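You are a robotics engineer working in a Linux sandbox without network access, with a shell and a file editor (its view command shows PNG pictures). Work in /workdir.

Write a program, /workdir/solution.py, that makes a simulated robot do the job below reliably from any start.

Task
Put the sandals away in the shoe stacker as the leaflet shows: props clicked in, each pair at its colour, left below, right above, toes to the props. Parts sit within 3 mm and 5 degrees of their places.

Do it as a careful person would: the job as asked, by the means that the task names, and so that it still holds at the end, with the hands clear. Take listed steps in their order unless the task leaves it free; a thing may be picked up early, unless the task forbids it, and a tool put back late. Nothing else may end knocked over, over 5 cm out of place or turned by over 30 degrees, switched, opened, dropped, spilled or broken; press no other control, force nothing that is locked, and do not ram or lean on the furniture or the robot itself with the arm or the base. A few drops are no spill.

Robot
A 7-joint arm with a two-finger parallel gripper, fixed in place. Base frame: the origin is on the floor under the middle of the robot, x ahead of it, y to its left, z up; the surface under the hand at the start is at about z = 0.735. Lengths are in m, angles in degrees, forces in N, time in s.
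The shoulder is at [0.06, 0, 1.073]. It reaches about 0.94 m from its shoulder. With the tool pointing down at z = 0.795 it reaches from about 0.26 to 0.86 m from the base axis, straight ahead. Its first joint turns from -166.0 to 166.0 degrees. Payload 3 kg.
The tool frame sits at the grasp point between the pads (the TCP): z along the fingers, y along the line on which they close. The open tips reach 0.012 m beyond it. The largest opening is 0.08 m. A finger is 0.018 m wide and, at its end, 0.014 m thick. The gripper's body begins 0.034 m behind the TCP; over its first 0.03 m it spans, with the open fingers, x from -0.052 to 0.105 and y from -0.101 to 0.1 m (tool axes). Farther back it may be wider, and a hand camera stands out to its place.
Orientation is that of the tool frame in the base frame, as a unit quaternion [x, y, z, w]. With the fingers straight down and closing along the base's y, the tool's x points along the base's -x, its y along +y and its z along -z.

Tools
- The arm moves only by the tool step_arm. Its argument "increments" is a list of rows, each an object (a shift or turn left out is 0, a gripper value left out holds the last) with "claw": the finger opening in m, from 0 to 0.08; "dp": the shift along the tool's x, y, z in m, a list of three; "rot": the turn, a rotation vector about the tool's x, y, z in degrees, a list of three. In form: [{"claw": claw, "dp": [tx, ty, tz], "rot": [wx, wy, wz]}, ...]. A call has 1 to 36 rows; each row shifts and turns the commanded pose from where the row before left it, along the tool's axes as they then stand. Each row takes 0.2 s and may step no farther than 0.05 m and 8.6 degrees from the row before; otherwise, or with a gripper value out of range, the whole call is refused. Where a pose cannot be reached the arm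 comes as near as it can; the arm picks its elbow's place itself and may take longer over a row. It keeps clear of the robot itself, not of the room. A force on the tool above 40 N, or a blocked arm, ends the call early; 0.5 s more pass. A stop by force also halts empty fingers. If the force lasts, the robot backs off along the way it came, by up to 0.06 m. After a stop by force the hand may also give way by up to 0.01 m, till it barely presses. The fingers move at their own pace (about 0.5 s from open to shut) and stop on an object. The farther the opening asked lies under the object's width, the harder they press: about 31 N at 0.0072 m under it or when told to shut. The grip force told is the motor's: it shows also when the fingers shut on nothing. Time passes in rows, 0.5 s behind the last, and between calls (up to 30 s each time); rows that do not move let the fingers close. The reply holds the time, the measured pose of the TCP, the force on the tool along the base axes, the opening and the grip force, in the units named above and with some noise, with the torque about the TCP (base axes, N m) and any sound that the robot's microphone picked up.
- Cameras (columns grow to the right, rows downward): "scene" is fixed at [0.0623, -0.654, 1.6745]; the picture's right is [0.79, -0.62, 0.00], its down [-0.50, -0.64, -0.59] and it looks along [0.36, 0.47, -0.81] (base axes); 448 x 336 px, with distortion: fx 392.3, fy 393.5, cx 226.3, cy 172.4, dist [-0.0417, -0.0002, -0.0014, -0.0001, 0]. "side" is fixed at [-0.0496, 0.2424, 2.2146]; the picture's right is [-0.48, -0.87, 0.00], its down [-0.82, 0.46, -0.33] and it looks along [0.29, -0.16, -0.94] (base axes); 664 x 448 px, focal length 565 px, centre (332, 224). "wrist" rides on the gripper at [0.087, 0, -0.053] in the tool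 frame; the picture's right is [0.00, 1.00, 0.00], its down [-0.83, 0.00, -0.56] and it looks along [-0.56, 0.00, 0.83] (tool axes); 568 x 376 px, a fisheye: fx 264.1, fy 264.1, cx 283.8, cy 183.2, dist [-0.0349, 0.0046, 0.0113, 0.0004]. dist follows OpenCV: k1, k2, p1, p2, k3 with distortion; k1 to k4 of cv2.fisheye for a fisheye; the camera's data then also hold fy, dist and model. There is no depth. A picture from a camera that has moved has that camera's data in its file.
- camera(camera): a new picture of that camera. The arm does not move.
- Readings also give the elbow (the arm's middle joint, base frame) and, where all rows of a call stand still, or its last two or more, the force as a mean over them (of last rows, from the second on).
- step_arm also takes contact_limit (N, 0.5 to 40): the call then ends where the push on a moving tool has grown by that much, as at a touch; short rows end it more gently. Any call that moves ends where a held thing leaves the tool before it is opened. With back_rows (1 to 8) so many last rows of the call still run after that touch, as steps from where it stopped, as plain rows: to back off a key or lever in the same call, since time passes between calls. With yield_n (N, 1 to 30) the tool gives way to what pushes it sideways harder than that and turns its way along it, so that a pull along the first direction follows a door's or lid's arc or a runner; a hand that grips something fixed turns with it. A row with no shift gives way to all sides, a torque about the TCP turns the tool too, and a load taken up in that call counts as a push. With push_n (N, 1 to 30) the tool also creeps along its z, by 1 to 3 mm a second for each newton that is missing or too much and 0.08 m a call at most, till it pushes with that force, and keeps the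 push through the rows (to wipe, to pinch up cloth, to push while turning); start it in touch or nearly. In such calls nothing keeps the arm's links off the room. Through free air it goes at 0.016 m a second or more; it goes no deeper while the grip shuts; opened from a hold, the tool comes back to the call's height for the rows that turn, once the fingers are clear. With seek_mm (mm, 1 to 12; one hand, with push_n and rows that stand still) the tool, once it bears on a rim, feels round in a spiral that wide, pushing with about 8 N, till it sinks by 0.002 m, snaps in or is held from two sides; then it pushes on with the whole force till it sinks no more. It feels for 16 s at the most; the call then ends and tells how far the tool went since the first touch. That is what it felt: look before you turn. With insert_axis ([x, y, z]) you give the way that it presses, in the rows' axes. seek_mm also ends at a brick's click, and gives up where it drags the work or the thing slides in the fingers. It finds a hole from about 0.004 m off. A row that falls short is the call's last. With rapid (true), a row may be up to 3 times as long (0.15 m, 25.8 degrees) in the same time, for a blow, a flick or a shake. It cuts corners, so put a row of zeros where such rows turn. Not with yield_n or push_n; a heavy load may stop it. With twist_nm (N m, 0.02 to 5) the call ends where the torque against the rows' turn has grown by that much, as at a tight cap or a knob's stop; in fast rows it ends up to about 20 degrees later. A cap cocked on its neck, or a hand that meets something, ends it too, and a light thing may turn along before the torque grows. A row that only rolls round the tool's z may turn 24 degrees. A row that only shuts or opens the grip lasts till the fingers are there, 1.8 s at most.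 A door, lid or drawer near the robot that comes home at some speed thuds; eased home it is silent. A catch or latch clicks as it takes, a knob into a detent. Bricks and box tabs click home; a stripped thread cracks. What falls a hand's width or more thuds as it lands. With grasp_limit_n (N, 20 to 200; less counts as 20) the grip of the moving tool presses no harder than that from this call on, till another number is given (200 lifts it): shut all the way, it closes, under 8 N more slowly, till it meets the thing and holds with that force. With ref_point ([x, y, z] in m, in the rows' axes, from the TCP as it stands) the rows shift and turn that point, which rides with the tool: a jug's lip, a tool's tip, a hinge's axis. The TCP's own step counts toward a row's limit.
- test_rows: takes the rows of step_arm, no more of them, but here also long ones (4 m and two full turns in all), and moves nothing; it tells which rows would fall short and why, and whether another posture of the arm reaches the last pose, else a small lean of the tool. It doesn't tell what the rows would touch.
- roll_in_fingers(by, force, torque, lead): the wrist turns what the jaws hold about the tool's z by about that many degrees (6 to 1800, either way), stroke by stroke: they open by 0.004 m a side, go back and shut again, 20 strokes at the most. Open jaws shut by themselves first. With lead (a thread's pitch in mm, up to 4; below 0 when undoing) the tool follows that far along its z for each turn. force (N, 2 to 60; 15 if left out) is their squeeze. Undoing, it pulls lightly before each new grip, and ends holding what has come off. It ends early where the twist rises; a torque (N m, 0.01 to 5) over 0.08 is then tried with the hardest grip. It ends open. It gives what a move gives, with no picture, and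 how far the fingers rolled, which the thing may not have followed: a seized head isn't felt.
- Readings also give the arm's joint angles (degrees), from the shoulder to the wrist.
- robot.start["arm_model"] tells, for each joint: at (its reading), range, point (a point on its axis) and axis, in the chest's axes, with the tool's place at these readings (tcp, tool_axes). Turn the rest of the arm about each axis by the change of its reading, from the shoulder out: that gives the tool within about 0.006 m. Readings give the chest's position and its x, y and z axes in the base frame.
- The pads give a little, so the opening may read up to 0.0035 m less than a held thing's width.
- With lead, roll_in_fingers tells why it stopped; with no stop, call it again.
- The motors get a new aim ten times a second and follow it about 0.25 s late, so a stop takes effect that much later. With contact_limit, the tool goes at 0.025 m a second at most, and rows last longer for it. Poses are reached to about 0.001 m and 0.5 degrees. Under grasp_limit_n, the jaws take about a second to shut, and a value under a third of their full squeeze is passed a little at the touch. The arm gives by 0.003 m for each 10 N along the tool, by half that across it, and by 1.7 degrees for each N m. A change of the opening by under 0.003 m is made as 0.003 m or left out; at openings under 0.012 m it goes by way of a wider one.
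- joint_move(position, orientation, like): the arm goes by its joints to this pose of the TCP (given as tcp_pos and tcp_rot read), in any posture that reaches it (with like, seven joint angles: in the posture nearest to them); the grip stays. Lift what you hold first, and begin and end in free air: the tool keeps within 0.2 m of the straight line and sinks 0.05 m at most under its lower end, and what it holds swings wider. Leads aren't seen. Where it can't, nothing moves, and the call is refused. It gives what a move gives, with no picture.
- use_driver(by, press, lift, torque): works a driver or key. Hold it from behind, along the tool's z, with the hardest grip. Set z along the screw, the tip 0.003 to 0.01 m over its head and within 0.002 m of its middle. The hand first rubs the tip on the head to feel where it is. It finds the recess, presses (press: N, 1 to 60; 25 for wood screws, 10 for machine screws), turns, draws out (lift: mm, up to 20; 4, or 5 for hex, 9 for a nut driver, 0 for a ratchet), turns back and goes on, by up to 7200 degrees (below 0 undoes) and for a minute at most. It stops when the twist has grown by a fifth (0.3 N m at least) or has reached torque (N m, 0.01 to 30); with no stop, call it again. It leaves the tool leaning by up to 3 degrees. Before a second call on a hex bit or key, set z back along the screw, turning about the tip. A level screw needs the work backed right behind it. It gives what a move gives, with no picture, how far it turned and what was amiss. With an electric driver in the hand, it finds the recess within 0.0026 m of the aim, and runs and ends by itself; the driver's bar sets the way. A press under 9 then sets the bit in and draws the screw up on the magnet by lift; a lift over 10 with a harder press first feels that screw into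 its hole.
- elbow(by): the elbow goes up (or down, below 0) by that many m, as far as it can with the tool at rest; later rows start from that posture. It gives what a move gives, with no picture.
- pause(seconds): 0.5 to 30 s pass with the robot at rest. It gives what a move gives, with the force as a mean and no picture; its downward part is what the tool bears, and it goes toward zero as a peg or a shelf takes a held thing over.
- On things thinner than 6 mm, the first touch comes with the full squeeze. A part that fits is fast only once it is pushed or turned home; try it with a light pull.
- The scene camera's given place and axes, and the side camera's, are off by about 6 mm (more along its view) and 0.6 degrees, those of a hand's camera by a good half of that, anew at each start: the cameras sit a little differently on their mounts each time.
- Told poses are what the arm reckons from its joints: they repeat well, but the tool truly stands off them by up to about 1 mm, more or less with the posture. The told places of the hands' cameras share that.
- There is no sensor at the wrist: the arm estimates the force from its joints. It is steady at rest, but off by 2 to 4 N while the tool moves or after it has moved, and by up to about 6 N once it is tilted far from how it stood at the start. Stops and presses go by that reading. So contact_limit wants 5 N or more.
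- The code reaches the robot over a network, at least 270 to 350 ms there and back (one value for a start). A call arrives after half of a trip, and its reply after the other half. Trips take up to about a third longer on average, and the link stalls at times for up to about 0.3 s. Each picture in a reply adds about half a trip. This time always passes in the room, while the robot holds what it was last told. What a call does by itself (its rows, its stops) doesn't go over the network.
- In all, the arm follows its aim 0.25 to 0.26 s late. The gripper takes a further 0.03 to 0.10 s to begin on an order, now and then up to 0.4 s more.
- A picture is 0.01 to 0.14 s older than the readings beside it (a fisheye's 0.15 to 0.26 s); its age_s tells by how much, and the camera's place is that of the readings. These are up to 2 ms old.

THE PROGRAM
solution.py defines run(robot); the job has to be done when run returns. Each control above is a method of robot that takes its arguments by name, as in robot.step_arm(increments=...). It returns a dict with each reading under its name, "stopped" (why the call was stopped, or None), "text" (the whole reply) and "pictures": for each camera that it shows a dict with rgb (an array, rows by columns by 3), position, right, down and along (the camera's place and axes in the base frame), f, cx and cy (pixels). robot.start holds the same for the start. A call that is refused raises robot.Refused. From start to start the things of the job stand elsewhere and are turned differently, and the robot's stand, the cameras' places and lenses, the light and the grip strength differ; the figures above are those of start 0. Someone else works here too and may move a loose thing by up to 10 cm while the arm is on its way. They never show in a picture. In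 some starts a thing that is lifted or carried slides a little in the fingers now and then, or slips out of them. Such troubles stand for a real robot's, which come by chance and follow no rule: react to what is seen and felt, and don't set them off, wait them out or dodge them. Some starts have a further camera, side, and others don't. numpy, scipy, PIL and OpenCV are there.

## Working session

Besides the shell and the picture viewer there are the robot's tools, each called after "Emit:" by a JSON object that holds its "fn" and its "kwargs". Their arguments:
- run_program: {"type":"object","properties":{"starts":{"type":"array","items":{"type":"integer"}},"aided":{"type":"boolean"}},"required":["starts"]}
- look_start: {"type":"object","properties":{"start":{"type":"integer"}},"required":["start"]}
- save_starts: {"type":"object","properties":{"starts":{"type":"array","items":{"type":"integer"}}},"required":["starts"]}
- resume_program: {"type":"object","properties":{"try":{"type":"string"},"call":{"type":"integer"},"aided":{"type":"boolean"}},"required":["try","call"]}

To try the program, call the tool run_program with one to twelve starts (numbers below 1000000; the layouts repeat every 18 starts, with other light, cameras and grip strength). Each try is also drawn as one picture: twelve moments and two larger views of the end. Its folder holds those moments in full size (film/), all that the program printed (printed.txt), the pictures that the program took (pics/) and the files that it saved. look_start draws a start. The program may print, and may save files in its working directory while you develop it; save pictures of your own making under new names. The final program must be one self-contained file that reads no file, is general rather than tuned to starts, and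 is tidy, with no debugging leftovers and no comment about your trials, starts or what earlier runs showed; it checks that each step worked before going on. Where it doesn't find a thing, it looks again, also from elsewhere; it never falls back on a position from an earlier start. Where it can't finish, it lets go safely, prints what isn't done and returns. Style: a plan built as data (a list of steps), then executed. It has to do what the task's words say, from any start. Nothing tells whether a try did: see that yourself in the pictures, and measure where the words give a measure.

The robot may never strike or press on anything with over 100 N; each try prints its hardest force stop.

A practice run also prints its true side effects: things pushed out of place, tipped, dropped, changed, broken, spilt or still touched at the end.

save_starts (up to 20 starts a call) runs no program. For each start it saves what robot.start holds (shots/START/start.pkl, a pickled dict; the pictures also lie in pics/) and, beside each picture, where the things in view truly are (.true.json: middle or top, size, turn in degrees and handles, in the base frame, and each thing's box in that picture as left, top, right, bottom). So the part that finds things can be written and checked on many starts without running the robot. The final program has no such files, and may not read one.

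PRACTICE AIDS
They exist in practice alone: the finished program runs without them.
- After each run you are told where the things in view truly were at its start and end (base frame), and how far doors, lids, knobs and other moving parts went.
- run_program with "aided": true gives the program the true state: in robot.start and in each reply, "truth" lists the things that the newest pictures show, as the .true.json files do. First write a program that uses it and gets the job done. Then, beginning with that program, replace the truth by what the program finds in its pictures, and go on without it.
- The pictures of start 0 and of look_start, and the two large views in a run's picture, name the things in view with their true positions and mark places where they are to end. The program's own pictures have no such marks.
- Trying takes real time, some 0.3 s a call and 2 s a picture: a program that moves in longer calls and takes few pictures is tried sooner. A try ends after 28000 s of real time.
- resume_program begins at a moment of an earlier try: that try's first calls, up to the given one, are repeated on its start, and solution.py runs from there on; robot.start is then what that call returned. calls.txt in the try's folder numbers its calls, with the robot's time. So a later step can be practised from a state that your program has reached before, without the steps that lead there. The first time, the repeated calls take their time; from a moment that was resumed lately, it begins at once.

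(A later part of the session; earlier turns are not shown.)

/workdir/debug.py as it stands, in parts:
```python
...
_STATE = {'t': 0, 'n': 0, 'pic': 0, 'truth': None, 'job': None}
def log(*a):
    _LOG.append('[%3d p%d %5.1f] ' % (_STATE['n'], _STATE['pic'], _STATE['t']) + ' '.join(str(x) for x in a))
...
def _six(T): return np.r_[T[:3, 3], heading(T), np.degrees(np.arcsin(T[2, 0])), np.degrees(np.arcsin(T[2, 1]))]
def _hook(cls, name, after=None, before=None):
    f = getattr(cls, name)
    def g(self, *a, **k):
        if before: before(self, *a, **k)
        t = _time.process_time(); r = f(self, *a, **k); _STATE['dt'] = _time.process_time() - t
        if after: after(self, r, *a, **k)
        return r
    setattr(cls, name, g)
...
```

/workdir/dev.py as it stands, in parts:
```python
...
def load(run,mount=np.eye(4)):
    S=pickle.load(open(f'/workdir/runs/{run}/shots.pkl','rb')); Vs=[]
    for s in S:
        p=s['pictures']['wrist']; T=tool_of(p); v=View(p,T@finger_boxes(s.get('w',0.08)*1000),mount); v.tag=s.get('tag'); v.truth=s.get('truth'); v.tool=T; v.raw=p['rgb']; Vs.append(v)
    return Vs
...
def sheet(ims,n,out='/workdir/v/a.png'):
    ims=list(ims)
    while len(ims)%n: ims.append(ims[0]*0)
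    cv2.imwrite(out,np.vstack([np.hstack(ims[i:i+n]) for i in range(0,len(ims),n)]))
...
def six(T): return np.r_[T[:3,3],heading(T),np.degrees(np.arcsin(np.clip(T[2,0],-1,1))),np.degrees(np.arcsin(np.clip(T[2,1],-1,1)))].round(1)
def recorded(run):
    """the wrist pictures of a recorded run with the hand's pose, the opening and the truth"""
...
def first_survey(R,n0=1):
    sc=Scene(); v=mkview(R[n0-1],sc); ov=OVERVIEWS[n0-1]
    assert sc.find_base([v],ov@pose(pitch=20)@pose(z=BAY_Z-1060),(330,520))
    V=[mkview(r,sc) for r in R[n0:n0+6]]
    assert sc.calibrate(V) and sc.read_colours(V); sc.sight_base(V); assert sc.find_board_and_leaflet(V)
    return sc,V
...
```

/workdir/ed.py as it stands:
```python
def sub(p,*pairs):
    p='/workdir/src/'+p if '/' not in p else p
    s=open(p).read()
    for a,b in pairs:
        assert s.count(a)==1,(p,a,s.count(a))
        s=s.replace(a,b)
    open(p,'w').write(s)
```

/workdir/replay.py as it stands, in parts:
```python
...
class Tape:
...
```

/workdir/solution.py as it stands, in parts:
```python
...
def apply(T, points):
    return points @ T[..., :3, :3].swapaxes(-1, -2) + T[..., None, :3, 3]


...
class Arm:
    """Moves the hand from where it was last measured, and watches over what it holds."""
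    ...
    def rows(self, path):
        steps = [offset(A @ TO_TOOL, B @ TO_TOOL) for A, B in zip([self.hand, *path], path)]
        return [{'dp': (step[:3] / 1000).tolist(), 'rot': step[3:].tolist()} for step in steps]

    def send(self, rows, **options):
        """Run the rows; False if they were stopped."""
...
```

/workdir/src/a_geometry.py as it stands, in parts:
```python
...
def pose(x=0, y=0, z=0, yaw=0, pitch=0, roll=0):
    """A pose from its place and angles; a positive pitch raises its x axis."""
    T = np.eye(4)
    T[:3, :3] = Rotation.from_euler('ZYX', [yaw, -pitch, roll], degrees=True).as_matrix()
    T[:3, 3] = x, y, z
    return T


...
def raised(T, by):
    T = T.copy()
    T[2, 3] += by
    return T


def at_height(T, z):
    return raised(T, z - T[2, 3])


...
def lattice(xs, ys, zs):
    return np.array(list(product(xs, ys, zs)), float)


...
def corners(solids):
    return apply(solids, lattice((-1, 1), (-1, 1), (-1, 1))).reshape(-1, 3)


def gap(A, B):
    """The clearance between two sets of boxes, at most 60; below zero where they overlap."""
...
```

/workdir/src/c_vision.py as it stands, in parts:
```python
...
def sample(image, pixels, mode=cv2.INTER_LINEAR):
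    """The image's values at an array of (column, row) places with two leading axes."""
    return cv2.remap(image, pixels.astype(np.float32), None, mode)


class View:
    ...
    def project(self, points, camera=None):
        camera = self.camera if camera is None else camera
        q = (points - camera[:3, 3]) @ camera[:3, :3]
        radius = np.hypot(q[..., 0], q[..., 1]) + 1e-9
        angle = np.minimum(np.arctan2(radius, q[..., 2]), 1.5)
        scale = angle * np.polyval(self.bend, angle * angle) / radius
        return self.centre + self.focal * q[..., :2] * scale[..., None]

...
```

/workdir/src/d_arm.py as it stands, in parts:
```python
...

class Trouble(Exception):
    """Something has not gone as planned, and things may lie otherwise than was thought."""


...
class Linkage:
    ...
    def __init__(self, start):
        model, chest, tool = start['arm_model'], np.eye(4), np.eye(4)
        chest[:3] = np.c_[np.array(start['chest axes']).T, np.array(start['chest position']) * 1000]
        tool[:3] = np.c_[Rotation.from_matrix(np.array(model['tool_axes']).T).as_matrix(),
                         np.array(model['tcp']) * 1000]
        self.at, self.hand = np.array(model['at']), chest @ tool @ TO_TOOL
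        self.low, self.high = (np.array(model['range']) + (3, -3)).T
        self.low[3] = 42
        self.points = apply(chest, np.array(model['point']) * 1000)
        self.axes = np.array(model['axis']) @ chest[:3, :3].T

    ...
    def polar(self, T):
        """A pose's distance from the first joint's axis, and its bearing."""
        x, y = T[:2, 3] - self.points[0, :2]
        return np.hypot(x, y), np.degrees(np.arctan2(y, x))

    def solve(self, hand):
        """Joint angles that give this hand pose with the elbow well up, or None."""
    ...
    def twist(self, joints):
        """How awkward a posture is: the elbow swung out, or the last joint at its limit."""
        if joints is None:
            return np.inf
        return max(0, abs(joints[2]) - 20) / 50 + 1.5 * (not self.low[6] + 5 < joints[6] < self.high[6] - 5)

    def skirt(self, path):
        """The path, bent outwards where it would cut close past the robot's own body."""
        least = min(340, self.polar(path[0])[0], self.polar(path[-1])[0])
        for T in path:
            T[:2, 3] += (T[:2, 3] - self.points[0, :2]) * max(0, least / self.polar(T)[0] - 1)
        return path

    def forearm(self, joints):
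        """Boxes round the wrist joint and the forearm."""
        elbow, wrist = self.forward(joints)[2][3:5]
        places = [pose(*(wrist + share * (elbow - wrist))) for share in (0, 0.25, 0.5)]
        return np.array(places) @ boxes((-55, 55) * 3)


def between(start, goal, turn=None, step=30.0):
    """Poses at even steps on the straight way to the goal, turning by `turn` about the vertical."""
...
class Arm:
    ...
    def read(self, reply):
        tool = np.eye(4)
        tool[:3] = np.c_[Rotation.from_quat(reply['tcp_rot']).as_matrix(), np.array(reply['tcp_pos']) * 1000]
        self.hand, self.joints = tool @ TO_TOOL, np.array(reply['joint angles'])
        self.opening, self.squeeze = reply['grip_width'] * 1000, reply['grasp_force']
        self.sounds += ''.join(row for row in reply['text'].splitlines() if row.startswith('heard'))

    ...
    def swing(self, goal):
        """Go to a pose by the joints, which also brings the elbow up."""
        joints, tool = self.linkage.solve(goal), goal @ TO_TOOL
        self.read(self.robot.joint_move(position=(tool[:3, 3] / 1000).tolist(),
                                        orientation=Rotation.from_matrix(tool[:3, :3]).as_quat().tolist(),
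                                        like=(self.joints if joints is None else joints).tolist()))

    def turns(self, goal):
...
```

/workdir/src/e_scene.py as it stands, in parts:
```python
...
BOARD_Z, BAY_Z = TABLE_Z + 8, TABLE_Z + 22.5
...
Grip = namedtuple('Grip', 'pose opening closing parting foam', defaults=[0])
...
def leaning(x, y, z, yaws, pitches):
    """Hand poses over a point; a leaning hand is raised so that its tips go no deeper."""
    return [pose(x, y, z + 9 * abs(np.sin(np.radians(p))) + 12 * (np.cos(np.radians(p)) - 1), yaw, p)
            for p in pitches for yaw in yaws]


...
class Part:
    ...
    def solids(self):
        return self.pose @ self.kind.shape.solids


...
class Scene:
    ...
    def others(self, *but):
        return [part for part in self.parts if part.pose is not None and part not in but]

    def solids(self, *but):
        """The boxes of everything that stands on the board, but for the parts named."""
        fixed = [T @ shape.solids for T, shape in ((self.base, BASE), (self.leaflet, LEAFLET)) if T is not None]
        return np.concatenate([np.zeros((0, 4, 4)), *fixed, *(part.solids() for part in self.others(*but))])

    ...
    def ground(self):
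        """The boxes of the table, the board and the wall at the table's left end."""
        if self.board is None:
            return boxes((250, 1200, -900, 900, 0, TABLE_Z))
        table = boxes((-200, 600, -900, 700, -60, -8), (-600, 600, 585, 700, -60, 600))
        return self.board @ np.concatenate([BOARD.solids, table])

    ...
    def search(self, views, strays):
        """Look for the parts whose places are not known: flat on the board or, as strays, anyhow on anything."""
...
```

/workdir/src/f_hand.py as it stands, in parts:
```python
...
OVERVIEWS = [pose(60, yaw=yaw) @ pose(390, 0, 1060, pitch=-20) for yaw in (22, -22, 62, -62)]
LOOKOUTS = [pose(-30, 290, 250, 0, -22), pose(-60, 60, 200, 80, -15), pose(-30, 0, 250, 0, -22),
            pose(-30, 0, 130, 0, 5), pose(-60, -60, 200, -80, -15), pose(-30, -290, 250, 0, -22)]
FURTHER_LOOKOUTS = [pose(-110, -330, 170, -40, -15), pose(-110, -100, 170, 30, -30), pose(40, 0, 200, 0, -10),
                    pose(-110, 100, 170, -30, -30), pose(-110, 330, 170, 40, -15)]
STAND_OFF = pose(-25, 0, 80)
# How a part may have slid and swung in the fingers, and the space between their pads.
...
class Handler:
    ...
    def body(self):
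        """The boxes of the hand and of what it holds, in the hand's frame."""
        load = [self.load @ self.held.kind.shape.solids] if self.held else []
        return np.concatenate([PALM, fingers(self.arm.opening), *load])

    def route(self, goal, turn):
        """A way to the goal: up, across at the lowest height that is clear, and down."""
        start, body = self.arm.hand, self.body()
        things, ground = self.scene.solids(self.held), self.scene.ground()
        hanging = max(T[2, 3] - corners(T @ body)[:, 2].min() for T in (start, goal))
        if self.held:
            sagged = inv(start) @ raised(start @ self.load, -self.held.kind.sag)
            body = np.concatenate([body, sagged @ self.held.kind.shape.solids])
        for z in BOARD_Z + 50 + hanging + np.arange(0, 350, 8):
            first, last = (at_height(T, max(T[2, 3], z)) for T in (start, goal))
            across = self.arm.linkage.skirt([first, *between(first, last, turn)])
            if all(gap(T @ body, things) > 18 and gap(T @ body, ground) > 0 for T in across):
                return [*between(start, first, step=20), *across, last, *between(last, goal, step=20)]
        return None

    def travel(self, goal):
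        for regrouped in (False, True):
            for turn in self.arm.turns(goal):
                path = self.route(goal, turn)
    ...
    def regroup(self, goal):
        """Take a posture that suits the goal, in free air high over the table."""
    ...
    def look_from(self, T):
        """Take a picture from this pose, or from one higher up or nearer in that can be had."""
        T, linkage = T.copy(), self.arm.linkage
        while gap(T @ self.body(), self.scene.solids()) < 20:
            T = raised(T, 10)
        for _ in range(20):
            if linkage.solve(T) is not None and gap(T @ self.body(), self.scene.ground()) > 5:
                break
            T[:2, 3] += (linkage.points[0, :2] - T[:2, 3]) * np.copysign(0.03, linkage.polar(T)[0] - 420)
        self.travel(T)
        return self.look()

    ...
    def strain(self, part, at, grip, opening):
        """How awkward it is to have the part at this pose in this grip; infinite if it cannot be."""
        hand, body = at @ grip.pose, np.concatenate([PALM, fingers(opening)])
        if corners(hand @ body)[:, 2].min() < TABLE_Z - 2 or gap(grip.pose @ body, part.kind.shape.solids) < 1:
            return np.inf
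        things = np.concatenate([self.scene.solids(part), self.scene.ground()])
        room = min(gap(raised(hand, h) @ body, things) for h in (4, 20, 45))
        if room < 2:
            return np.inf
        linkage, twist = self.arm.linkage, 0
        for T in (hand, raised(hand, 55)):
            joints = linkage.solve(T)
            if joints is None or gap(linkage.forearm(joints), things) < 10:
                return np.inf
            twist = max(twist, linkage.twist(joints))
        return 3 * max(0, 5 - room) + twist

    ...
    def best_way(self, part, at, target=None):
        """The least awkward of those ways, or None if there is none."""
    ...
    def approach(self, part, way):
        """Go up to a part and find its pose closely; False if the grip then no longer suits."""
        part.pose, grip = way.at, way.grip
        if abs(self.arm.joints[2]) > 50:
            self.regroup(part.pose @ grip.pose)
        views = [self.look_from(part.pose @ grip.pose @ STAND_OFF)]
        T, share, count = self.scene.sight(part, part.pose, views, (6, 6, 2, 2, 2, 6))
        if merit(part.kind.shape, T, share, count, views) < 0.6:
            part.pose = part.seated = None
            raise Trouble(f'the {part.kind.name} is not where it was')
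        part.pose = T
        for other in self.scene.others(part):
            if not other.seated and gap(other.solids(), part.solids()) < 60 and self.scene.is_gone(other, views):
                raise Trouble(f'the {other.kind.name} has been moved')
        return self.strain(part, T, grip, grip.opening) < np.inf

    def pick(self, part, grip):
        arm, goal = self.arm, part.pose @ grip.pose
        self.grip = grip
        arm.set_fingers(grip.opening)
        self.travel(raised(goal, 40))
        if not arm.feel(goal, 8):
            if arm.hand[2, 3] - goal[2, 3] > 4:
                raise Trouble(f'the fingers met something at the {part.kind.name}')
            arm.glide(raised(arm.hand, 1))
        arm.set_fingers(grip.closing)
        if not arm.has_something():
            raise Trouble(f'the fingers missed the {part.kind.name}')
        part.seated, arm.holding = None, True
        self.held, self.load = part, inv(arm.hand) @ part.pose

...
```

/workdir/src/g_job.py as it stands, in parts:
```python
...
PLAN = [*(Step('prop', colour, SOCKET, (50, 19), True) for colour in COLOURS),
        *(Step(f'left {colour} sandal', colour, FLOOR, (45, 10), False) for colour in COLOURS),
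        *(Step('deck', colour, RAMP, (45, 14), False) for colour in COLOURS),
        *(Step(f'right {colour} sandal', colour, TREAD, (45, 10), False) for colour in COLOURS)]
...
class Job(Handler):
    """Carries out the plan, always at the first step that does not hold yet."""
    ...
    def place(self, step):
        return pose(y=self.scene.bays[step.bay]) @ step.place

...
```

View /workdir/v/a.png

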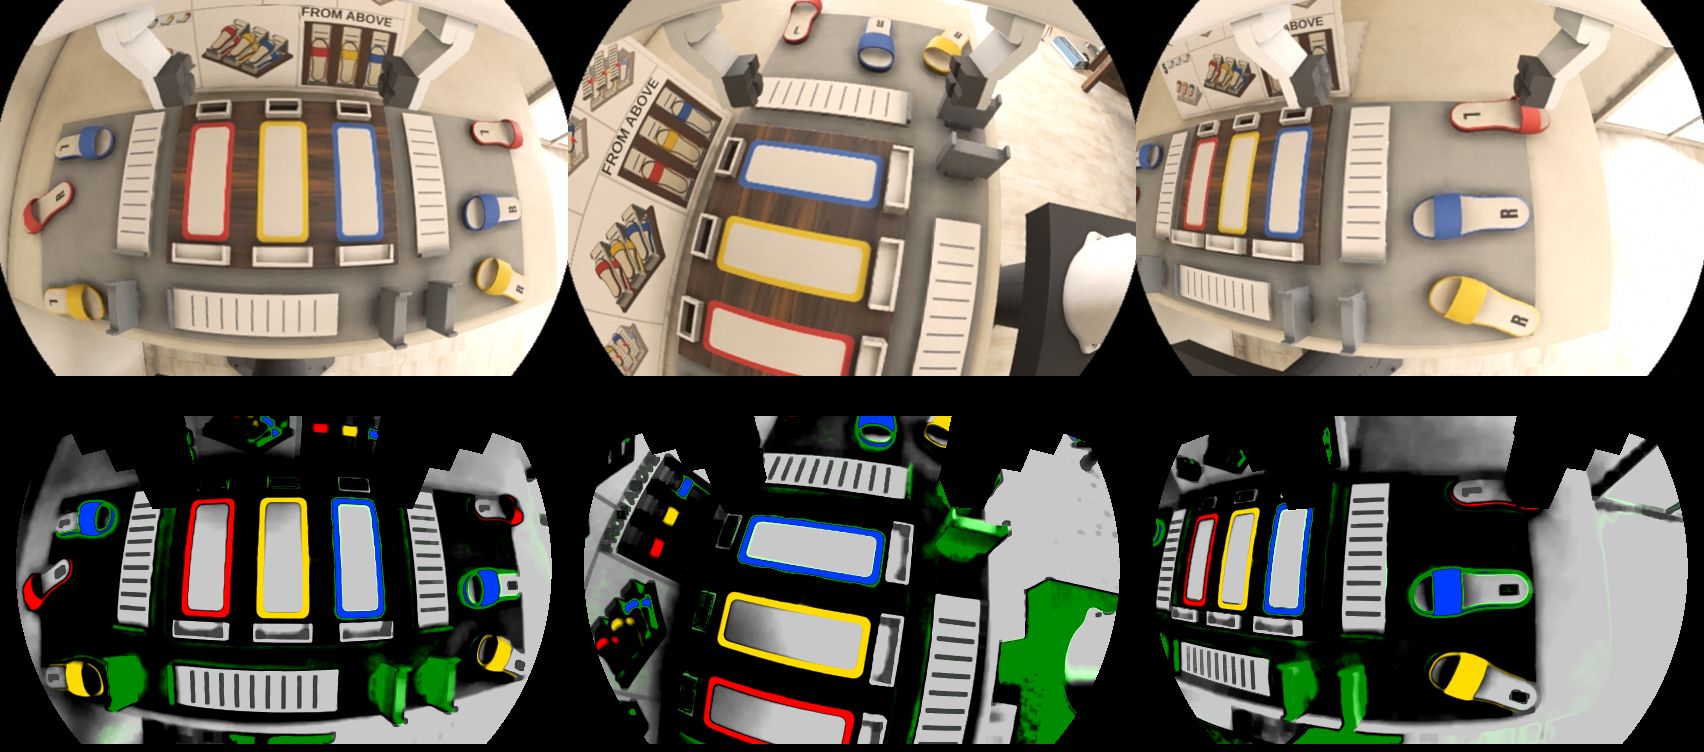

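```bash
cd /workdir; cat > t29.py <<'EOF'
from dev import *
R=recorded('013_start20'); sc,V=first_survey(R); v0=V[0]; rel=inv(v0.hand)@v0.camera
xs,ys=np.arange(-270,271,15),np.arange(-570,571,15); G=lattice(xs,ys,(10,))
def quality(T):
    C=T@rel; px=v0.project(G,C); ray=C[:3,3]-G; d=norm(ray,axis=1)
    q=(sample(v0.free,px[None])[0]>0.5)*264/d*np.sqrt(ray[:,2]/d)
    return cv2.erode(q.reshape(len(xs),len(ys)).astype(np.float32),np.ones((5,5)))
def show(sets):
    ims=[]
    for S in sets:
        q=np.max([quality(T) for T in S],0); im=cv2.applyColorMap(np.clip(q*255,0,255).astype(np.uint8)[::-1,::-1],cv2.COLORMAP_JET); im=cv2.resize(im,None,fx=8,fy=8,interpolation=0)
        f=lambda x,y:(int((570-y)/15*8+4),int((270-x)/15*8+4)); cv2.rectangle(im,f(125,450),f(-225,-450),(255,255,255)); cv2.rectangle(im,f(117,155),f(-117,-155),(255,255,255)); ims.append(im)
    sheet(ims,2)
if __name__=='__main__':
    A=[pose(-40, 340, 280, 0, -15), pose(-60, 60, 200, 80, -15), pose(-30, 0, 280, 0, -20), pose(-30, 0, 130, 0, 5), pose(-60, -60, 200, -80, -15), pose(-40, -340, 280, 0, -15)]
    B=[pose(-60,-400,240,-70,-22),pose(10,-290,200,0,0),pose(-110,-100,170,30,-30),pose(40,0,200,0,-10),pose(-110,100,170,-30,-30),pose(-20,290,200,0,3),pose(-60,400,240,70,-22)]
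    show([LOOKOUTS,LOOKOUTS+FURTHER_LOOKOUTS,A,A+B])
EOF
python3 t29.py
```

```text
(no output)
```

View /workdir/v/a.png

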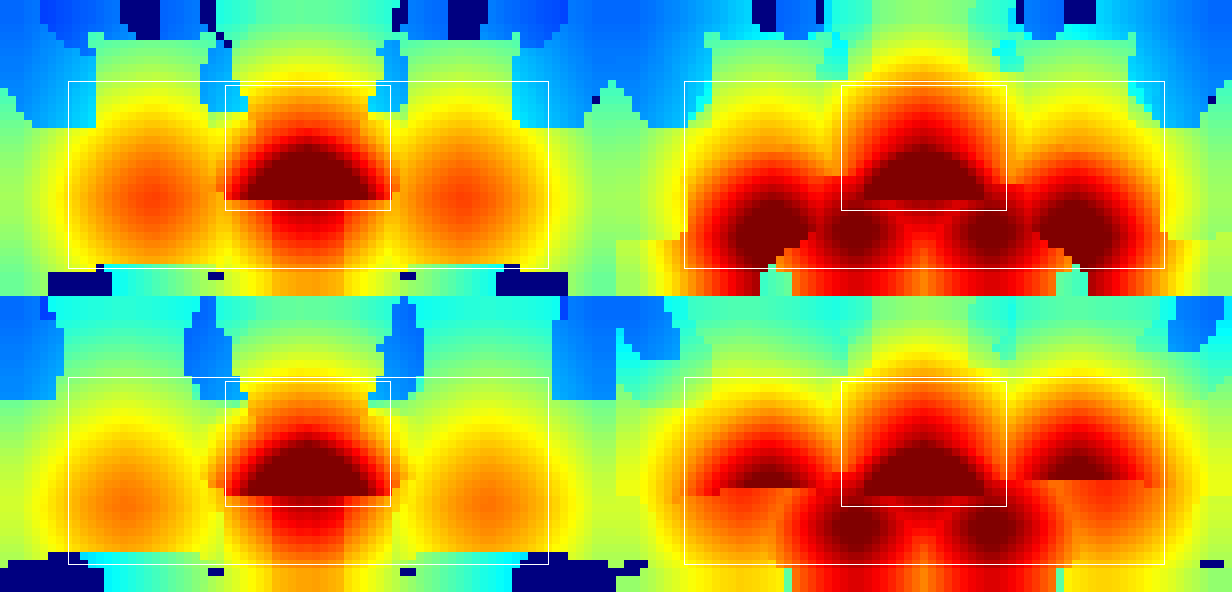

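```bash
cd /workdir; cat > t30.py <<'EOF'
import pickle,glob,numpy as np
np.set_printoptions(linewidth=200,suppress=True)
for f in sorted(glob.glob('runs/013*/tape.pkl')):
    T=pickle.load(open(f,'rb')); prev=None; out=[]
    for i,(n,kw,r) in enumerate(T):
        if isinstance(r,str) or 'joint angles' not in r or n in('camera','test_rows'): continue
        q=np.array(r['joint angles'])
        if prev is not None and ((abs(q[2])>45 and abs(prev[2])<=45) or (q[3]>164 and prev[3]<=164)): out.append(f'   {i} {np.round(prev).astype(int)} -> {np.round(q).astype(int)} {np.round(np.array(r["tcp_pos"])*1000).astype(int)}')
        prev=q
    print(f[5:16]); print('\n'.join(out))
print(T[0][2]['arm_model']['range'])
EOF
python3 t30.py | grep -v '^$'
```

```text
013_start20
   39 [ 25   5  19 133  -1  57   5] -> [  -4  -19  -37  172  -27   26 -105] [ 318 -169  875]
   47 [  19    8  -34  170   47    5 -153] -> [ 71  56 -75 124  67  60 -43] [599  -9 860]
   62 [  0 -22  -1 141   0  62 -51] -> [ 25 -17  13 172   8  25 -60] [319 180 881]
   85 [ -16  -12  -30  164  -14   27 -123] -> [ -12   -4  -31  168   -8   16 -125] [ 318 -219  842]
   209 [ -26    9   12  146   -4   25 -190] -> [ -49  -21   73  174   58   23 -123] [334  23 835]
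   214 [ -1 -23  -1 141   0  62 -74] -> [ -41  -20   69  174   55   22 -116] [333  50 837]
   239 [-127   36  132  140  -28   68 -158] -> [-145   18  105  167  -42   25   55] [ 341 -153  846]
   246 [-15  17  -8 160  58  10   9] -> [-17 -22 -22 168  -4  36  57] [ 323 -174  907]
   266 [ -4   8 -28 117  -8  74 -30] -> [   1   -4  -41  168  -12   15 -118] [ 325 -197  836]
   281 [ -3  13   6 162  16  -8 -14] -> [  7 -10 -12 172 -13   6   8] [415  -8 878]
   300 [  12   18   -6  139 -138    1  -36] -> [  48   -2  -46  156  -79    2 -100] [473  92 896]
   330 [-57  -7  38 160 -38  27 -63] -> [ -62    9   47  150 -128    0  -68] [455 -10 860]
   365 [ 15  11 -10 156 -52   0  57] -> [ 11 -11   2 169 -19  11  31] [414  92 888]
   383 [ 22  14 -25 152  73   6 -74] -> [ 16 -13 -42 169 -25  10  -2] [ 412 -109  888]
013_start21
   238 [106  29 -18 139  34  17 102] -> [146   6 -64 143  11  35 119] [126 466 907]
   246 [104   9 -40 127  -9  54 -55] -> [ 98  20 -49 106  16  83  -3] [ 370  432 1009]
013_start22
   256 [  24   37   37  121  -59   27 -120] -> [  15   28   48  123  -46   33 -130] [332 533 898]
013_start23
   24 [-12  10 -15 113  -7  77 -23] -> [-14 -16   1 172   2  25  76] [366 -70 876]
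   65 [  2  21  12 121  -8  39  20] -> [-19 -13  -7 167  -5  25  70] [ 366 -143  880]
   145 [-18   7  10 148  -5  25  -3] -> [ -2  -4  27 165 -23  24 -47] [362 134 842]
   200 [-42  27  43 149  46 -21 -54] -> [-46  29  45 150  42 -25 -53] [532 -57 813]
   203 [-44  29  44 150  44 -24 -54] -> [-77  11  76 164  37 -15 -42] [474 -58 872]
   269 [ -1  16   2 153  41  -6 -40] -> [ 28  -6 -43 164 -31   5  15] [457 -56 886]
   287 [ 34 -11 -41 146  10  47  66] -> [ 23  16 -52 112   2  77 -30] [ 516 -248 1008]
013_start24
   24 [ -6   8 -15 115  -6  77 -19] -> [ -5 -16   2 173   2  22  85] [369 -19 872]
   63 [  8  23  11 117  -7  41  24] -> [-12 -15  -6 170  -5  25  78] [369 -92 879]
   136 [ -38   29   25  140  -76    8 -122] -> [ -59   17   50  147  -44   14 -149] [534  -7 858]
   141 [ 11 -23   0 141   0  62 -64] -> [ 18  -3   4 168   1  15 -69] [369 124 836]
   202 [  17    6   -4  148  115   -6 -103] -> [ 40  43 -76 146  69  44  52] [ 355 -306  841]
013_start25
   21 [ 44 -13 -45 148   8  44  75] -> [ 37  13 -60 117   2  76 -25] [ 513 -196 1008]
   26 [ 11 -23  -1 141   0  62 -98] -> [ -3 -14 -12 170  -8  24 -97] [376 -70 875]
   65 [ 21  23  -2 117   1  40  18] -> [ -1 -16 -19 170 -13  26  83] [368 -92 881]
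   143 [ -39   16   36  139  -20   28 -167] -> [-21  -8  41 173  19  13 -82] [359  68 836]
   158 [-20  20  20 147 -76   7  74] -> [-28  -5  44 165   0   7  16] [442  91 872]
   198 [ -9  21   9 154   7 -19  -8] -> [-20   2  17 166  -6 -12   3] [477 -10 875]
   201 [-20   2  17 166  -6 -12   3] -> [-124   46   74  141  -68   49  -86] [ 384 -310  836]
   217 [-38  22  40 145 -68  14  65] -> [-39  -7  55 161   9  12   8] [465  89 889]
   275 [ 38 -11 -39 147  11  44  72] -> [ 31  13 -55 116   2  77 -25] [ 518 -199 1007]
013_start27
   44 [ 36  31  18 107 -13  45  16] -> [ 34   8  46 144 -12  32 -42] [133 457 882]
   129 [ 64  73  34  56 -38  60 -42] -> [ -12   40   53  126  -53   40 -147] [446 371 817]
013_start28
013_start29
   24 [ -7  10 -19 113  -6  77 -24] -> [ -8 -16  -6 172  -4  24  80] [367 -69 876]
   65 [ 12  21   2 121  -2  38  16] -> [ -9 -12 -17 166 -11  27  74] [ 371 -144  881]
   146 [ 35  10 -40 147  17  27 -20] -> [ 51  -4 -31 168  -8  15 117] [368 122 836]
   230 [  11    5   -6  150  106   -2 -102] -> [ 16  30 -63 136  47  50   8] [ 367 -337  841]
013_start31
   143 [   1   39   38  126  -49   30 -148] -> [  -5   32   48  124  -38   39 -155] [464 387 854]
013_start32
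013_start34
   24 [ 40  20 -28 102  -3  79 -31] -> [ 39 -10 -18 165  -6  24  73] [380 139 874]
   145 [  30   17    2  134    0   29 -192] -> [ 62  -1 -11 165  -1  17  63] [278 275 839]
   177 [  90   27  -45  142  -66  -17 -104] -> [  92   32  -47  142  -62  -21 -105] [348 406 813]
   262 [ 66  21 -28 143  58  12 -60] -> [ 84  -2 -54 157   7  13 -22] [442 215 889]
   277 [ 84   7 -40 145  10  25  -9] -> [ 82  -6 -51 140  12  50  58] [429 261 958]
[[-164.0, 164.0], [-99.0, 99.0], [-164.0, 164.0], [6.0, 174.0], [-164.0, 164.0], [-33.0, 179.0], [-209.0, 119.0]]
```

```bash
cd /workdir; python3 - <<'EOF'
from ed import sub
sub('d_arm.py',('''        """How awkward a posture is: the elbow swung out, or the last joint at its limit."""
        if joints is None:
            return np.inf
        return max(0, abs(joints[2]) - 20) / 50 + 1.5 * (not self.low[6] + 5 < joints[6] < self.high[6] - 5)
''','''        """How awkward a posture is: the elbow swung out or tightly folded, the wrist straight or at its limit."""
        if joints is None:
            return np.inf
        return (max(0, abs(joints[2]) - 20) / 50 + max(0, joints[3] - FOLDED) + max(0, 15 - joints[5]) / 20
                + 1.5 * (not self.low[6] + 5 < joints[6] < self.high[6] - 5))
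'''),
('''

class Trouble(''','''FOLDED = 166


class Trouble('''))
sub('f_hand.py',('''LOOKOUTS = [pose(-30, 290, 250, 0, -22), pose(-60, 60, 200, 80, -15), pose(-30, 0, 250, 0, -22),
            pose(-30, 0, 130, 0, 5), pose(-60, -60, 200, -80, -15), pose(-30, -290, 250, 0, -22)]
FURTHER_LOOKOUTS = [pose(-110, -330, 170, -40, -15), pose(-110, -100, 170, 30, -30), pose(40, 0, 200, 0, -10),
                    pose(-110, 100, 170, -30, -30), pose(-110, 330, 170, 40, -15)]
''','''LOOKOUTS = [pose(-40, 320, 250, 0, -24), pose(0, 310, 200, 0, 2), pose(-60, 60, 200, 80, -15),
            pose(-30, 0, 250, 0, -22), pose(-30, 0, 130, 0, 5), pose(-60, -60, 200, -80, -15),
            pose(0, -310, 200, 0, 2), pose(-40, -320, 250, 0, -24)]
FURTHER_LOOKOUTS = [pose(-60, -400, 240, -70, -22), pose(-110, -100, 170, 30, -30), pose(40, 0, 200, 0, -10),
                    pose(-110, 100, 170, -30, -30), pose(-60, 400, 240, 70, -22)]
'''),
('''            if linkage.solve(T) is not None and gap(T @ self.body(), self.scene.ground()) > 5:''',
'''            joints = linkage.solve(T)
            if joints is not None and joints[3] < FOLDED + 2 and gap(T @ self.body(), self.scene.ground()) > 5:'''),
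('''        for T in (hand, raised(hand, 55)):
            joints = linkage.solve(T)
            if joints is None or gap(linkage.forearm(joints), things) < 10:
                return np.inf
            twist = max(twist, linkage.twist(joints))
''','''        for T in (hand, raised(hand, 55), at_height(hand, BAY_Z + 120)):
            joints = linkage.solve(T)
            if joints is None or gap(linkage.forearm(joints), things) < 10:
                return np.inf
            twist = max(twist, linkage.twist(joints))
'''))
EOF
cat > t31.py <<'EOF'
from dev import *
from replay import Tape
def plan(run):
    R=recorded(run); sc,V=first_survey(R); sc.search(V,False)
    job=Job(Tape(run)); job.scene=sc
    for step in PLAN:
        target=sc.base@job.place(step); parts=[p for p in sc.others() if p.kind.name==step.part and not p.seated]
        if not parts: continue
        part=min(parts,key=lambda p:norm(p.pose[:3,3]-target[:3,3])); t=time.time(); w=job.best_way(part,part.pose,target)
        L=job.arm.linkage
        print(step.part,step.bay,part.pose[:2,3].round(), w and ('%.1f'%w.strain,six(w.grip.pose).tolist(),L.solve(at_height(w.at@w.grip.pose,BAY_Z+120)).round().tolist(),L.solve(target@w.grip.pose).round().tolist()),'%.1fs'%(time.time()-t))
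        part.pose,part.seated=target,step
for r in sys.argv[1:]: plan(r)
EOF
python3 t31.py 013_start20 013_start25
```

```text
prop yellow [ 318. -144.] ('4.3', [0.0, 0.0, 52.0, -0.0, -12.0, 0.0], [-30.0, -17.0, -3.0, 170.0, 17.0, 34.0, 43.0], [-1.0, 28.0, -0.0, 120.0, -0.0, 44.0, -1.0]) 0.3s
prop red [318. 202.] ('0.4', [0.0, 0.0, 58.0, -0.0, -12.0, 0.0], [40.0, -10.0, 1.0, 163.0, -16.0, 37.0, -35.0], [8.0, 28.0, 1.0, 118.0, 2.0, 45.0, 7.0]) 0.1s
prop blue [ 318. -219.] ('0.4', [0.0, 0.0, 58.0, -0.0, -12.0, 0.0], [-42.0, -9.0, -1.0, 161.0, 14.0, 36.0, 36.0], [-10.0, 29.0, -1.0, 118.0, -3.0, 45.0, -9.0]) 0.2s
left yellow sandal yellow [291. 341.] ('0.8', [-21.0, 2.2, 13.5, 180.0, 0.0, 0.0], [58.0, 1.0, 0.0, 152.0, 1.0, 27.0, -46.0], [-1.0, 19.0, 0.0, 151.0, 0.0, 10.0, -181.0]) 0.1s
left blue sandal blue [563. 349.] ('2.2', [-21.0, 2.2, 13.5, 180.0, 0.0, 0.0], [36.0, 27.0, -0.0, 112.0, -0.0, 40.0, -56.0], [-14.0, 21.0, 0.0, 149.0, 0.0, 11.0, -194.0]) 1.5s
deck yellow [318.  32.] ('24.2', [-65.0, 0.0, 13.2, 180.0, 0.0, 0.0], [80.0, -77.0, -84.0, 171.0, -82.0, 78.0, -19.0], [-3.0, 12.0, 1.0, 166.0, -1.0, -11.0, -181.0]) 2.0s
deck red [498. 207.] ('1.4', [-15.0, 0.0, 14.8, -0.0, -12.0, 0.0], [24.0, 11.0, 1.0, 135.0, 7.0, 45.0, 19.0], [12.0, 13.0, -0.0, 150.0, -0.0, 16.0, 13.0]) 2.9s
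deck blue [ 498. -225.] ('3.8', [-40.0, 0.0, 13.2, -0.0, 0.0, 0.0], [-30.0, 5.0, -0.0, 146.0, -0.0, 29.0, -29.0], [-34.0, 14.0, 18.0, 159.0, 6.0, -5.0, -23.0]) 1.8s
right yellow sandal yellow [ 323. -386.] ('3.1', [-21.0, -2.2, 13.5, -0.0, 0.0, 0.0], [-57.0, 8.0, -0.0, 142.0, -1.0, 30.0, -122.0], [-4.0, 10.0, 2.0, 163.0, 0.0, -6.0, -2.0]) 1.6s
right red sandal red [448. 424.] ('1.3', [-21.0, -2.2, 13.5, -0.0, 0.0, 0.0], [46.0, 20.0, -0.0, 123.0, -1.0, 36.0, -71.0], [31.0, 11.0, -18.0, 161.0, -7.0, -4.0, 21.0]) 2.1s
right blue sandal blue [ 448. -367.] ('0.9', [-21.0, -2.2, 13.5, -0.0, 0.0, 0.0], [-45.0, 17.0, -0.0, 128.0, -0.0, 34.0, -136.0], [-36.0, 12.0, 20.0, 160.0, 11.0, -4.0, -27.0]) 0.1s
prop yellow [368. -43.] ('4.2', [0.0, 0.0, 52.0, -0.0, -12.0, 0.0], [-7.0, -16.0, -4.0, 170.0, 23.0, 29.0, 60.0], [8.0, 35.0, 1.0, 107.0, 2.0, 50.0, 7.0]) 0.3s
prop red [368. 304.] ('0.1', [0.0, 0.0, 58.0, -0.0, 0.0, 0.0], [44.0, 2.0, 0.0, 150.0, 1.0, 28.0, -46.0], [18.0, 34.0, 0.0, 112.0, 0.0, 35.0, 18.0]) 0.1s
prop blue [ 368. -119.] ('0.4', [0.0, 0.0, 58.0, -0.0, -12.0, 0.0], [-21.0, -12.0, -2.0, 165.0, 20.0, 33.0, 50.0], [-1.0, 34.0, -0.0, 108.0, -0.0, 50.0, -1.0]) 0.1s
left yellow sandal yellow [391. 532.] ('3.5', [-21.0, 2.2, 13.5, -0.0, 0.0, 0.0], [56.0, 25.0, 1.0, 114.0, 2.0, 41.0, -25.0], [11.0, 24.0, 0.0, 140.0, 0.0, 15.0, 11.0]) 1.3s
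left red sandal red [ 613. -266.] ('0.0', [-21.0, 2.2, 13.5, -0.0, 0.0, 0.0], [-27.0, 27.0, -0.0, 111.0, -0.0, 41.0, -121.0], [23.0, 27.0, 0.0, 134.0, 0.0, 18.0, 23.0]) 0.0s
left blue sandal blue [613. 450.] ('2.3', [-21.0, 2.2, 13.5, 180.0, 0.0, 0.0], [41.0, 44.0, -0.0, 83.0, -1.0, 53.0, -51.0], [-1.0, 24.0, 0.0, 142.0, 0.0, 14.0, -181.0]) 1.5s
deck yellow [372. 157.] ('12.1', [-65.0, 0.0, 14.8, -0.0, -12.0, 0.0], [17.0, -14.0, 3.0, 167.0, -20.0, 32.0, -45.0], [12.0, 15.0, -0.0, 150.0, -0.0, 14.0, 13.0]) 1.5s
deck red [548. 308.] ('1.6', [-40.0, 0.0, 13.2, -0.0, 0.0, 0.0], [35.0, 16.0, -0.0, 129.0, -0.0, 35.0, 35.0], [37.0, 20.0, -13.0, 146.0, -12.0, 3.0, 36.0]) 1.7s
deck blue [ 548. -124.] ('2.4', [-40.0, 0.0, 13.2, -0.0, 0.0, 0.0], [-16.0, 6.0, 0.0, 144.0, 0.0, 30.0, -16.0], [-2.0, 17.0, 1.0, 154.0, 0.0, -3.0, -2.0]) 1.6s
right yellow sandal yellow [ 383. -266.] ('2.4', [-21.0, -2.2, 13.5, -0.0, 0.0, 0.0], [-41.0, 2.0, -0.0, 150.0, -3.0, 28.0, -127.0], [21.0, 15.0, -10.0, 152.0, -7.0, -0.0, 19.0]) 1.5s
right red sandal red [504. 527.] ('1.4', [-21.0, -2.2, 13.5, -0.0, 0.0, 0.0], [49.0, 36.0, -0.0, 97.0, -0.0, 48.0, -53.0], [36.0, 18.0, -13.0, 146.0, -14.0, 4.0, 37.0]) 1.5s
right blue sandal blue [ 498. -266.] ('1.9', [-21.0, -2.2, 13.5, -0.0, 0.0, 0.0], [-33.0, 14.0, 0.0, 133.0, 0.0, 32.0, -124.0], [-3.0, 15.0, 1.0, 154.0, 1.0, -2.0, -2.0]) 1.7s
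```

```bash
cd /workdir; cat > t32.py <<'EOF'
from dev import *
from replay import Tape
run='013_start20'
R=recorded(run); sc,V=first_survey(R); sc.search(V,False)
job=Job(Tape(run)); job.scene=sc; L=job.arm.linkage
for z in (756,780,800,830,860,890,920,950,1000):
    row=[]
    for r in (255,270,285,300,315,330,345):
        q=L.solve(pose(60+r,0,z,90)); row.append('  -  ' if q is None else '%3d/%-3d'%(q[3],abs(q[2])))
    print(z,*row)
for step in PLAN[:6]:
    target=sc.base@job.place(step); parts=[p for p in sc.others() if p.kind.name==step.part and not p.seated]
    if not parts: continue
    part=min(parts,key=lambda p:norm(p.pose[:3,3]-target[:3,3])); part.pose,part.seated=target,step
part=min([p for p in sc.others() if p.kind.name=='deck'],key=lambda p:p.pose[0,3]); print(six(part.pose)); target=sc.base@job.place(PLAN[6])
for x in (-85,-65,-40,-15,15,45):
  for G in leaning(x,0,13.2,(0,180),(0,-12,12,-25,25,-35,35)):
    g=Grip(G,74,0,66); a=job.strain(part,part.pose,g,74); b=[job.strain(part,sc.base@job.place(s),g,66) for s in PLAN[6:9]]
    if a<12: print(six(G),'%.1f'%a,np.round(b,1))
EOF
python3 t32.py
```

```text
756 171/34  171/22  171/8   169/0   167/0   164/0   162/0  
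780 170/1   170/2   171/1   171/0   168/0   166/0   163/0  
800   -   171/68  171/54  171/33  169/0   167/0   164/0  
830   -   171/91  171/82    -   170/0   168/0   165/0  
860   -     -   171/76  171/62    -   168/0   166/0  
890   -     -   171/71  171/54    -   168/0   165/0  
920   -   171/74  171/61  171/42  170/0   167/0   165/0  
950   -   171/61  171/46    -   168/0   166/0   163/0  
1000 171/41  171/19  169/0   167/0   164/0   162/0   160/0  
[318.1  31.7 742.7 -89.9   0.1   0.2]
```

```bash
cd /workdir; python3 - <<'EOF'
from ed import sub
sub('d_arm.py',('FOLDED = 166','FOLDED = 168'),
('        self.low[3] = 42\n','        self.low[3], self.high[3] = 42, FOLDED + 5\n'),
('''    def skirt(self, path):
        """The path, bent outwards where it would cut close past the robot's own body."""
        least = min(340, self.polar(path[0])[0], self.polar(path[-1])[0])
        for T in path:
            T[:2, 3] += (T[:2, 3] - self.points[0, :2]) * max(0, least / self.polar(T)[0] - 1)
        return path
''','''    def unfolded(self, T):
        """The pose, moved outwards if the wrist would be too close to the shoulder."""
        wrist = T @ pose(z=200)
        distance, bearing = self.polar(wrist)
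        least = np.interp(self.points[1, 2] - wrist[2, 3], (-200, -100, 40, 95), (280, 325, 325, 250))
        return pose(*pose(yaw=bearing)[:3, 0] * max(0, least - distance)) @ T
'''),
('''        self.read(self.robot.joint_move(position=(tool[:3, 3] / 1000).tolist(),
                                        orientation=Rotation.from_matrix(tool[:3, :3]).as_quat().tolist(),
                                        like=(self.joints if joints is None else joints).tolist()))
''','''        with suppress(self.robot.Refused):
            self.read(self.robot.joint_move(position=(tool[:3, 3] / 1000).tolist(),
                                            orientation=Rotation.from_matrix(tool[:3, :3]).as_quat().tolist(),
                                            like=(self.joints if joints is None else joints).tolist()))
'''),
('''"""Go to a pose by the joints, which also brings the elbow up."""''','''"""Go to a pose by the joints, if there is such a way, which also brings the elbow up."""'''))
sub('f_hand.py',('''        start, body = self.arm.hand, self.body()
        things, ground = self.scene.solids(self.held), self.scene.ground()
        hanging = max(T[2, 3] - corners(T @ body)[:, 2].min() for T in (start, goal))
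        if self.held:
            sagged = inv(start) @ raised(start @ self.load, -self.held.kind.sag)
            body = np.concatenate([body, sagged @ self.held.kind.shape.solids])
        for z in BOARD_Z + 50 + hanging + np.arange(0, 350, 8):
            first, last = (at_height(T, max(T[2, 3], z)) for T in (start, goal))
            across = self.arm.linkage.skirt([first, *between(first, last, turn)])
            if all(gap(T @ body, things) > 18 and gap(T @ body, ground) > 0 for T in across):
                return [*between(start, first, step=20), *across, last, *between(last, goal, step=20)]
        return None

    def travel(self, goal):
        for regrouped in (False, True):
''','''        start, unfolded = self.arm.hand, self.arm.linkage.unfolded
        body = sagging = self.body()
        things, ground = self.scene.solids(self.held), self.scene.ground()
        hanging = max(T[2, 3] - corners(T @ body)[:, 2].min() for T in (start, goal))
        if self.held:
            sagged = inv(start) @ raised(start @ self.load, -self.held.kind.sag)
            sagging = np.concatenate([body, sagged @ self.held.kind.shape.solids])

        def climb(foot, z):
            top = unfolded(at_height(foot, max(foot[2, 3], z)))
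            knee = at_height(foot, min(foot[2, 3] + 22, top[2, 3]))
            slope = between(knee, top, step=20)
            if norm(top[:2, 3] - foot[:2, 3]) < 1 or any(gap(T @ body, things) < 4 for T in slope):
                return [foot, *between(foot, at_height(foot, top[2, 3]), step=20)]
            return [foot, knee, *slope]

        for z in BOARD_Z + 50 + hanging + np.arange(0, 350, 8):
            up, down = climb(start, z), climb(goal, z)
            stops = [up[-1], *map(unfolded, between(up[-1], down[-1], turn)), down[-1]]
            across = [up[-1], *(T for A, B in zip(stops, stops[1:]) for T in between(A, B, step=40))]
            if all(gap(T @ sagging, things) > 18 and gap(T @ sagging, ground) > 0 for T in across):
                return up[1:] + across + down[-2::-1]
        return None

    def travel(self, goal):
        if abs(self.arm.joints[2]) > 55 and self.arm.linkage.twist(self.arm.linkage.solve(goal)) < 1.5:
            self.regroup(goal)
        for regrouped in (False, True):
'''),
('joints[3] < FOLDED + 2 and','joints[3] < FOLDED + 1 and'),
('''        if abs(self.arm.joints[2]) > 50:
            self.regroup(part.pose @ grip.pose)
''',''),
('for T in (hand, raised(hand, 55), at_height(hand, BAY_Z + 120)):','for T in (hand, raised(hand, 25), linkage.unfolded(raised(hand, 75))):'),
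('''        self.travel(raised(goal, 40))
        if not arm.feel''','''        self.travel(raised(goal, 40 if arm.linkage.polar(goal)[0] > 300 else 25))
        if not arm.feel'''))
EOF
python3 t31.py 013_start20 013_start25 | grep "deck\|prop"
```

```text
prop yellow [ 318. -144.] ('1.1', [0.0, 0.0, 52.0, -0.0, -12.0, 0.0], [-30.0, -17.0, -3.0, 170.0, 17.0, 34.0, 43.0], [-1.0, 28.0, -0.0, 120.0, -0.0, 44.0, -1.0]) 0.3s
prop red [318. 202.] ('0.9', [0.0, 0.0, 58.0, -0.0, 0.0, 0.0], [38.0, -13.0, 0.0, 169.0, -2.0, 25.0, -49.0], [10.0, 25.0, -0.0, 128.0, -0.0, 28.0, 10.0]) 0.1s
prop blue [ 318. -219.] ('0.5', [0.0, 0.0, 58.0, -0.0, 0.0, 0.0], [-40.0, -12.0, 0.0, 167.0, -1.0, 25.0, -129.0], [-11.0, 25.0, -0.0, 127.0, -0.0, 28.0, -11.0]) 0.1s
deck yellow [318.  32.] ('15.6', [-65.0, 0.0, 14.8, -0.0, -12.0, 0.0], [-43.0, -71.0, 79.0, 173.0, 87.0, 79.0, 52.0], [-1.0, 9.0, 0.0, 160.0, 0.0, 9.0, -1.0]) 1.5s
deck red [498. 207.] ('1.4', [-15.0, 0.0, 14.8, -0.0, -12.0, 0.0], [24.0, 11.0, 1.0, 135.0, 7.0, 45.0, 19.0], [12.0, 13.0, -0.0, 150.0, -0.0, 16.0, 13.0]) 1.8s
deck blue [ 498. -225.] ('3.8', [-40.0, 0.0, 13.2, -0.0, 0.0, 0.0], [-30.0, 5.0, -0.0, 146.0, -0.0, 29.0, -29.0], [-34.0, 14.0, 18.0, 159.0, 6.0, -5.0, -23.0]) 1.5s
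prop yellow [368. -43.] ('0.8', [0.0, 0.0, 52.0, -0.0, -12.0, 0.0], [-11.0, -17.0, 5.0, 172.0, -25.0, 25.0, -73.0], [8.0, 35.0, 1.0, 107.0, 2.0, 50.0, 7.0]) 0.1s
prop red [368. 304.] ('0.1', [0.0, 0.0, 58.0, -0.0, 0.0, 0.0], [44.0, 2.0, 0.0, 150.0, 1.0, 28.0, -46.0], [18.0, 34.0, 0.0, 112.0, 0.0, 35.0, 18.0]) 0.1s
prop blue [ 368. -119.] ('1.0', [0.0, 0.0, 58.0, -0.0, 0.0, 0.0], [-21.0, -13.0, 0.0, 169.0, -1.0, 24.0, 70.0], [-1.0, 30.0, 0.0, 119.0, 0.0, 32.0, -1.0]) 0.1s
deck yellow [372. 157.] ('11.1', [-65.0, 0.0, 14.8, -0.0, -12.0, 0.0], [17.0, -14.0, 3.0, 167.0, -20.0, 32.0, -45.0], [12.0, 15.0, -0.0, 150.0, -0.0, 14.0, 13.0]) 1.5s
deck red [548. 308.] ('1.6', [-40.0, 0.0, 13.2, -0.0, 0.0, 0.0], [35.0, 16.0, -0.0, 129.0, -0.0, 35.0, 35.0], [37.0, 20.0, -13.0, 146.0, -12.0, 3.0, 36.0]) 1.6s
deck blue [ 548. -124.] ('2.4', [-40.0, 0.0, 13.2, -0.0, 0.0, 0.0], [-16.0, 6.0, 0.0, 144.0, 0.0, 30.0, -16.0], [-2.0, 17.0, 1.0, 154.0, 0.0, -3.0, -2.0]) 1.6s
```

```bash
cd /workdir; cat > stress.py <<'EOF'

# ======== development only: drops on purpose, to exercise the recovery
_P, _MAXDROPS = 0.4, 6
MOST_MISHAPS, MOST_TRIES = 12, 7
_follow = Arm.follow
def _drop_follow(self, path):
    if 'rng' not in _STATE:
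        _STATE['rng'] = np.random.default_rng(int(self.robot.start['pictures']['wrist']['rgb'].sum())); _STATE['drops'] = 0
    rng, job = _STATE['rng'], _STATE['job']
    if self.holding and len(path) >= 12 and _STATE['drops'] < _MAXDROPS and rng.random() < _P * (0.5 if job.held.kind.name == 'prop' else 1):
        k = int(rng.integers(3, len(path))); rows = self.rows(path)[:k + 2]; rows[k]['claw'] = 0.08; _STATE['drops'] += 1
        log('DROP', job.held.kind.name, 'row', k, 'of', len(path), _six(inv(job.scene.base) @ path[k] @ job.load))
        self.holding = False; self.send(rows); self.holding = True
        raise Trouble('it slipped out of the fingers')
    return _follow(self, path)
Arm.follow = _drop_follow
def _tilts(h, *a):
    seen = {}
    for v in _STATE.pop('truths', []):
        for t in v: seen[t['name'], tuple(np.round(t['centre'], 2))] = t
    for t in seen.values():
        if t['tilt'] > 3 and not 11 < t['tilt'] < 15: log('TILTED', t['name'], t['tilt'], apply(inv(h.scene.base), np.array([t['centre']]) * 1000)[0], t['yaw'], t['foot_top_z'])
_hook(Handler, 'look', lambda h, v: _STATE.setdefault('truths', []).append(_STATE['truth'] or []))
_hook(Handler, 'survey', _tilts, lambda h: _STATE.pop('truths', None))
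EOF
cat > build.sh <<'EOF'
#!/bin/sh
cd /workdir
if [ "$1" = final ]; then cat src/*.py > solution.py; else cat src/*.py debug.py $1 > solution.py; fi
python3 -c "import ast;ast.parse(open('solution.py').read())" && wc -l solution.py
EOF
./build.sh stress.py; python3 replay.py 013_start20 | tail -5 | cut -c1-200
```

```text
1496 solution.py
[ 28 p9  69.5] board True [-48.9   0.5 -14.5   0.   -0.    0. ] [144.9  30.5 -21.6  -1.4   0.    0.2]
[ 28 p9  69.5] search False 11 17.3s
[ 28 p9  69.5] search True 11 5.4s
[ 40 p13 100.0] END cpu 30
DIVERGED 41 test_rows vs step_arm
```

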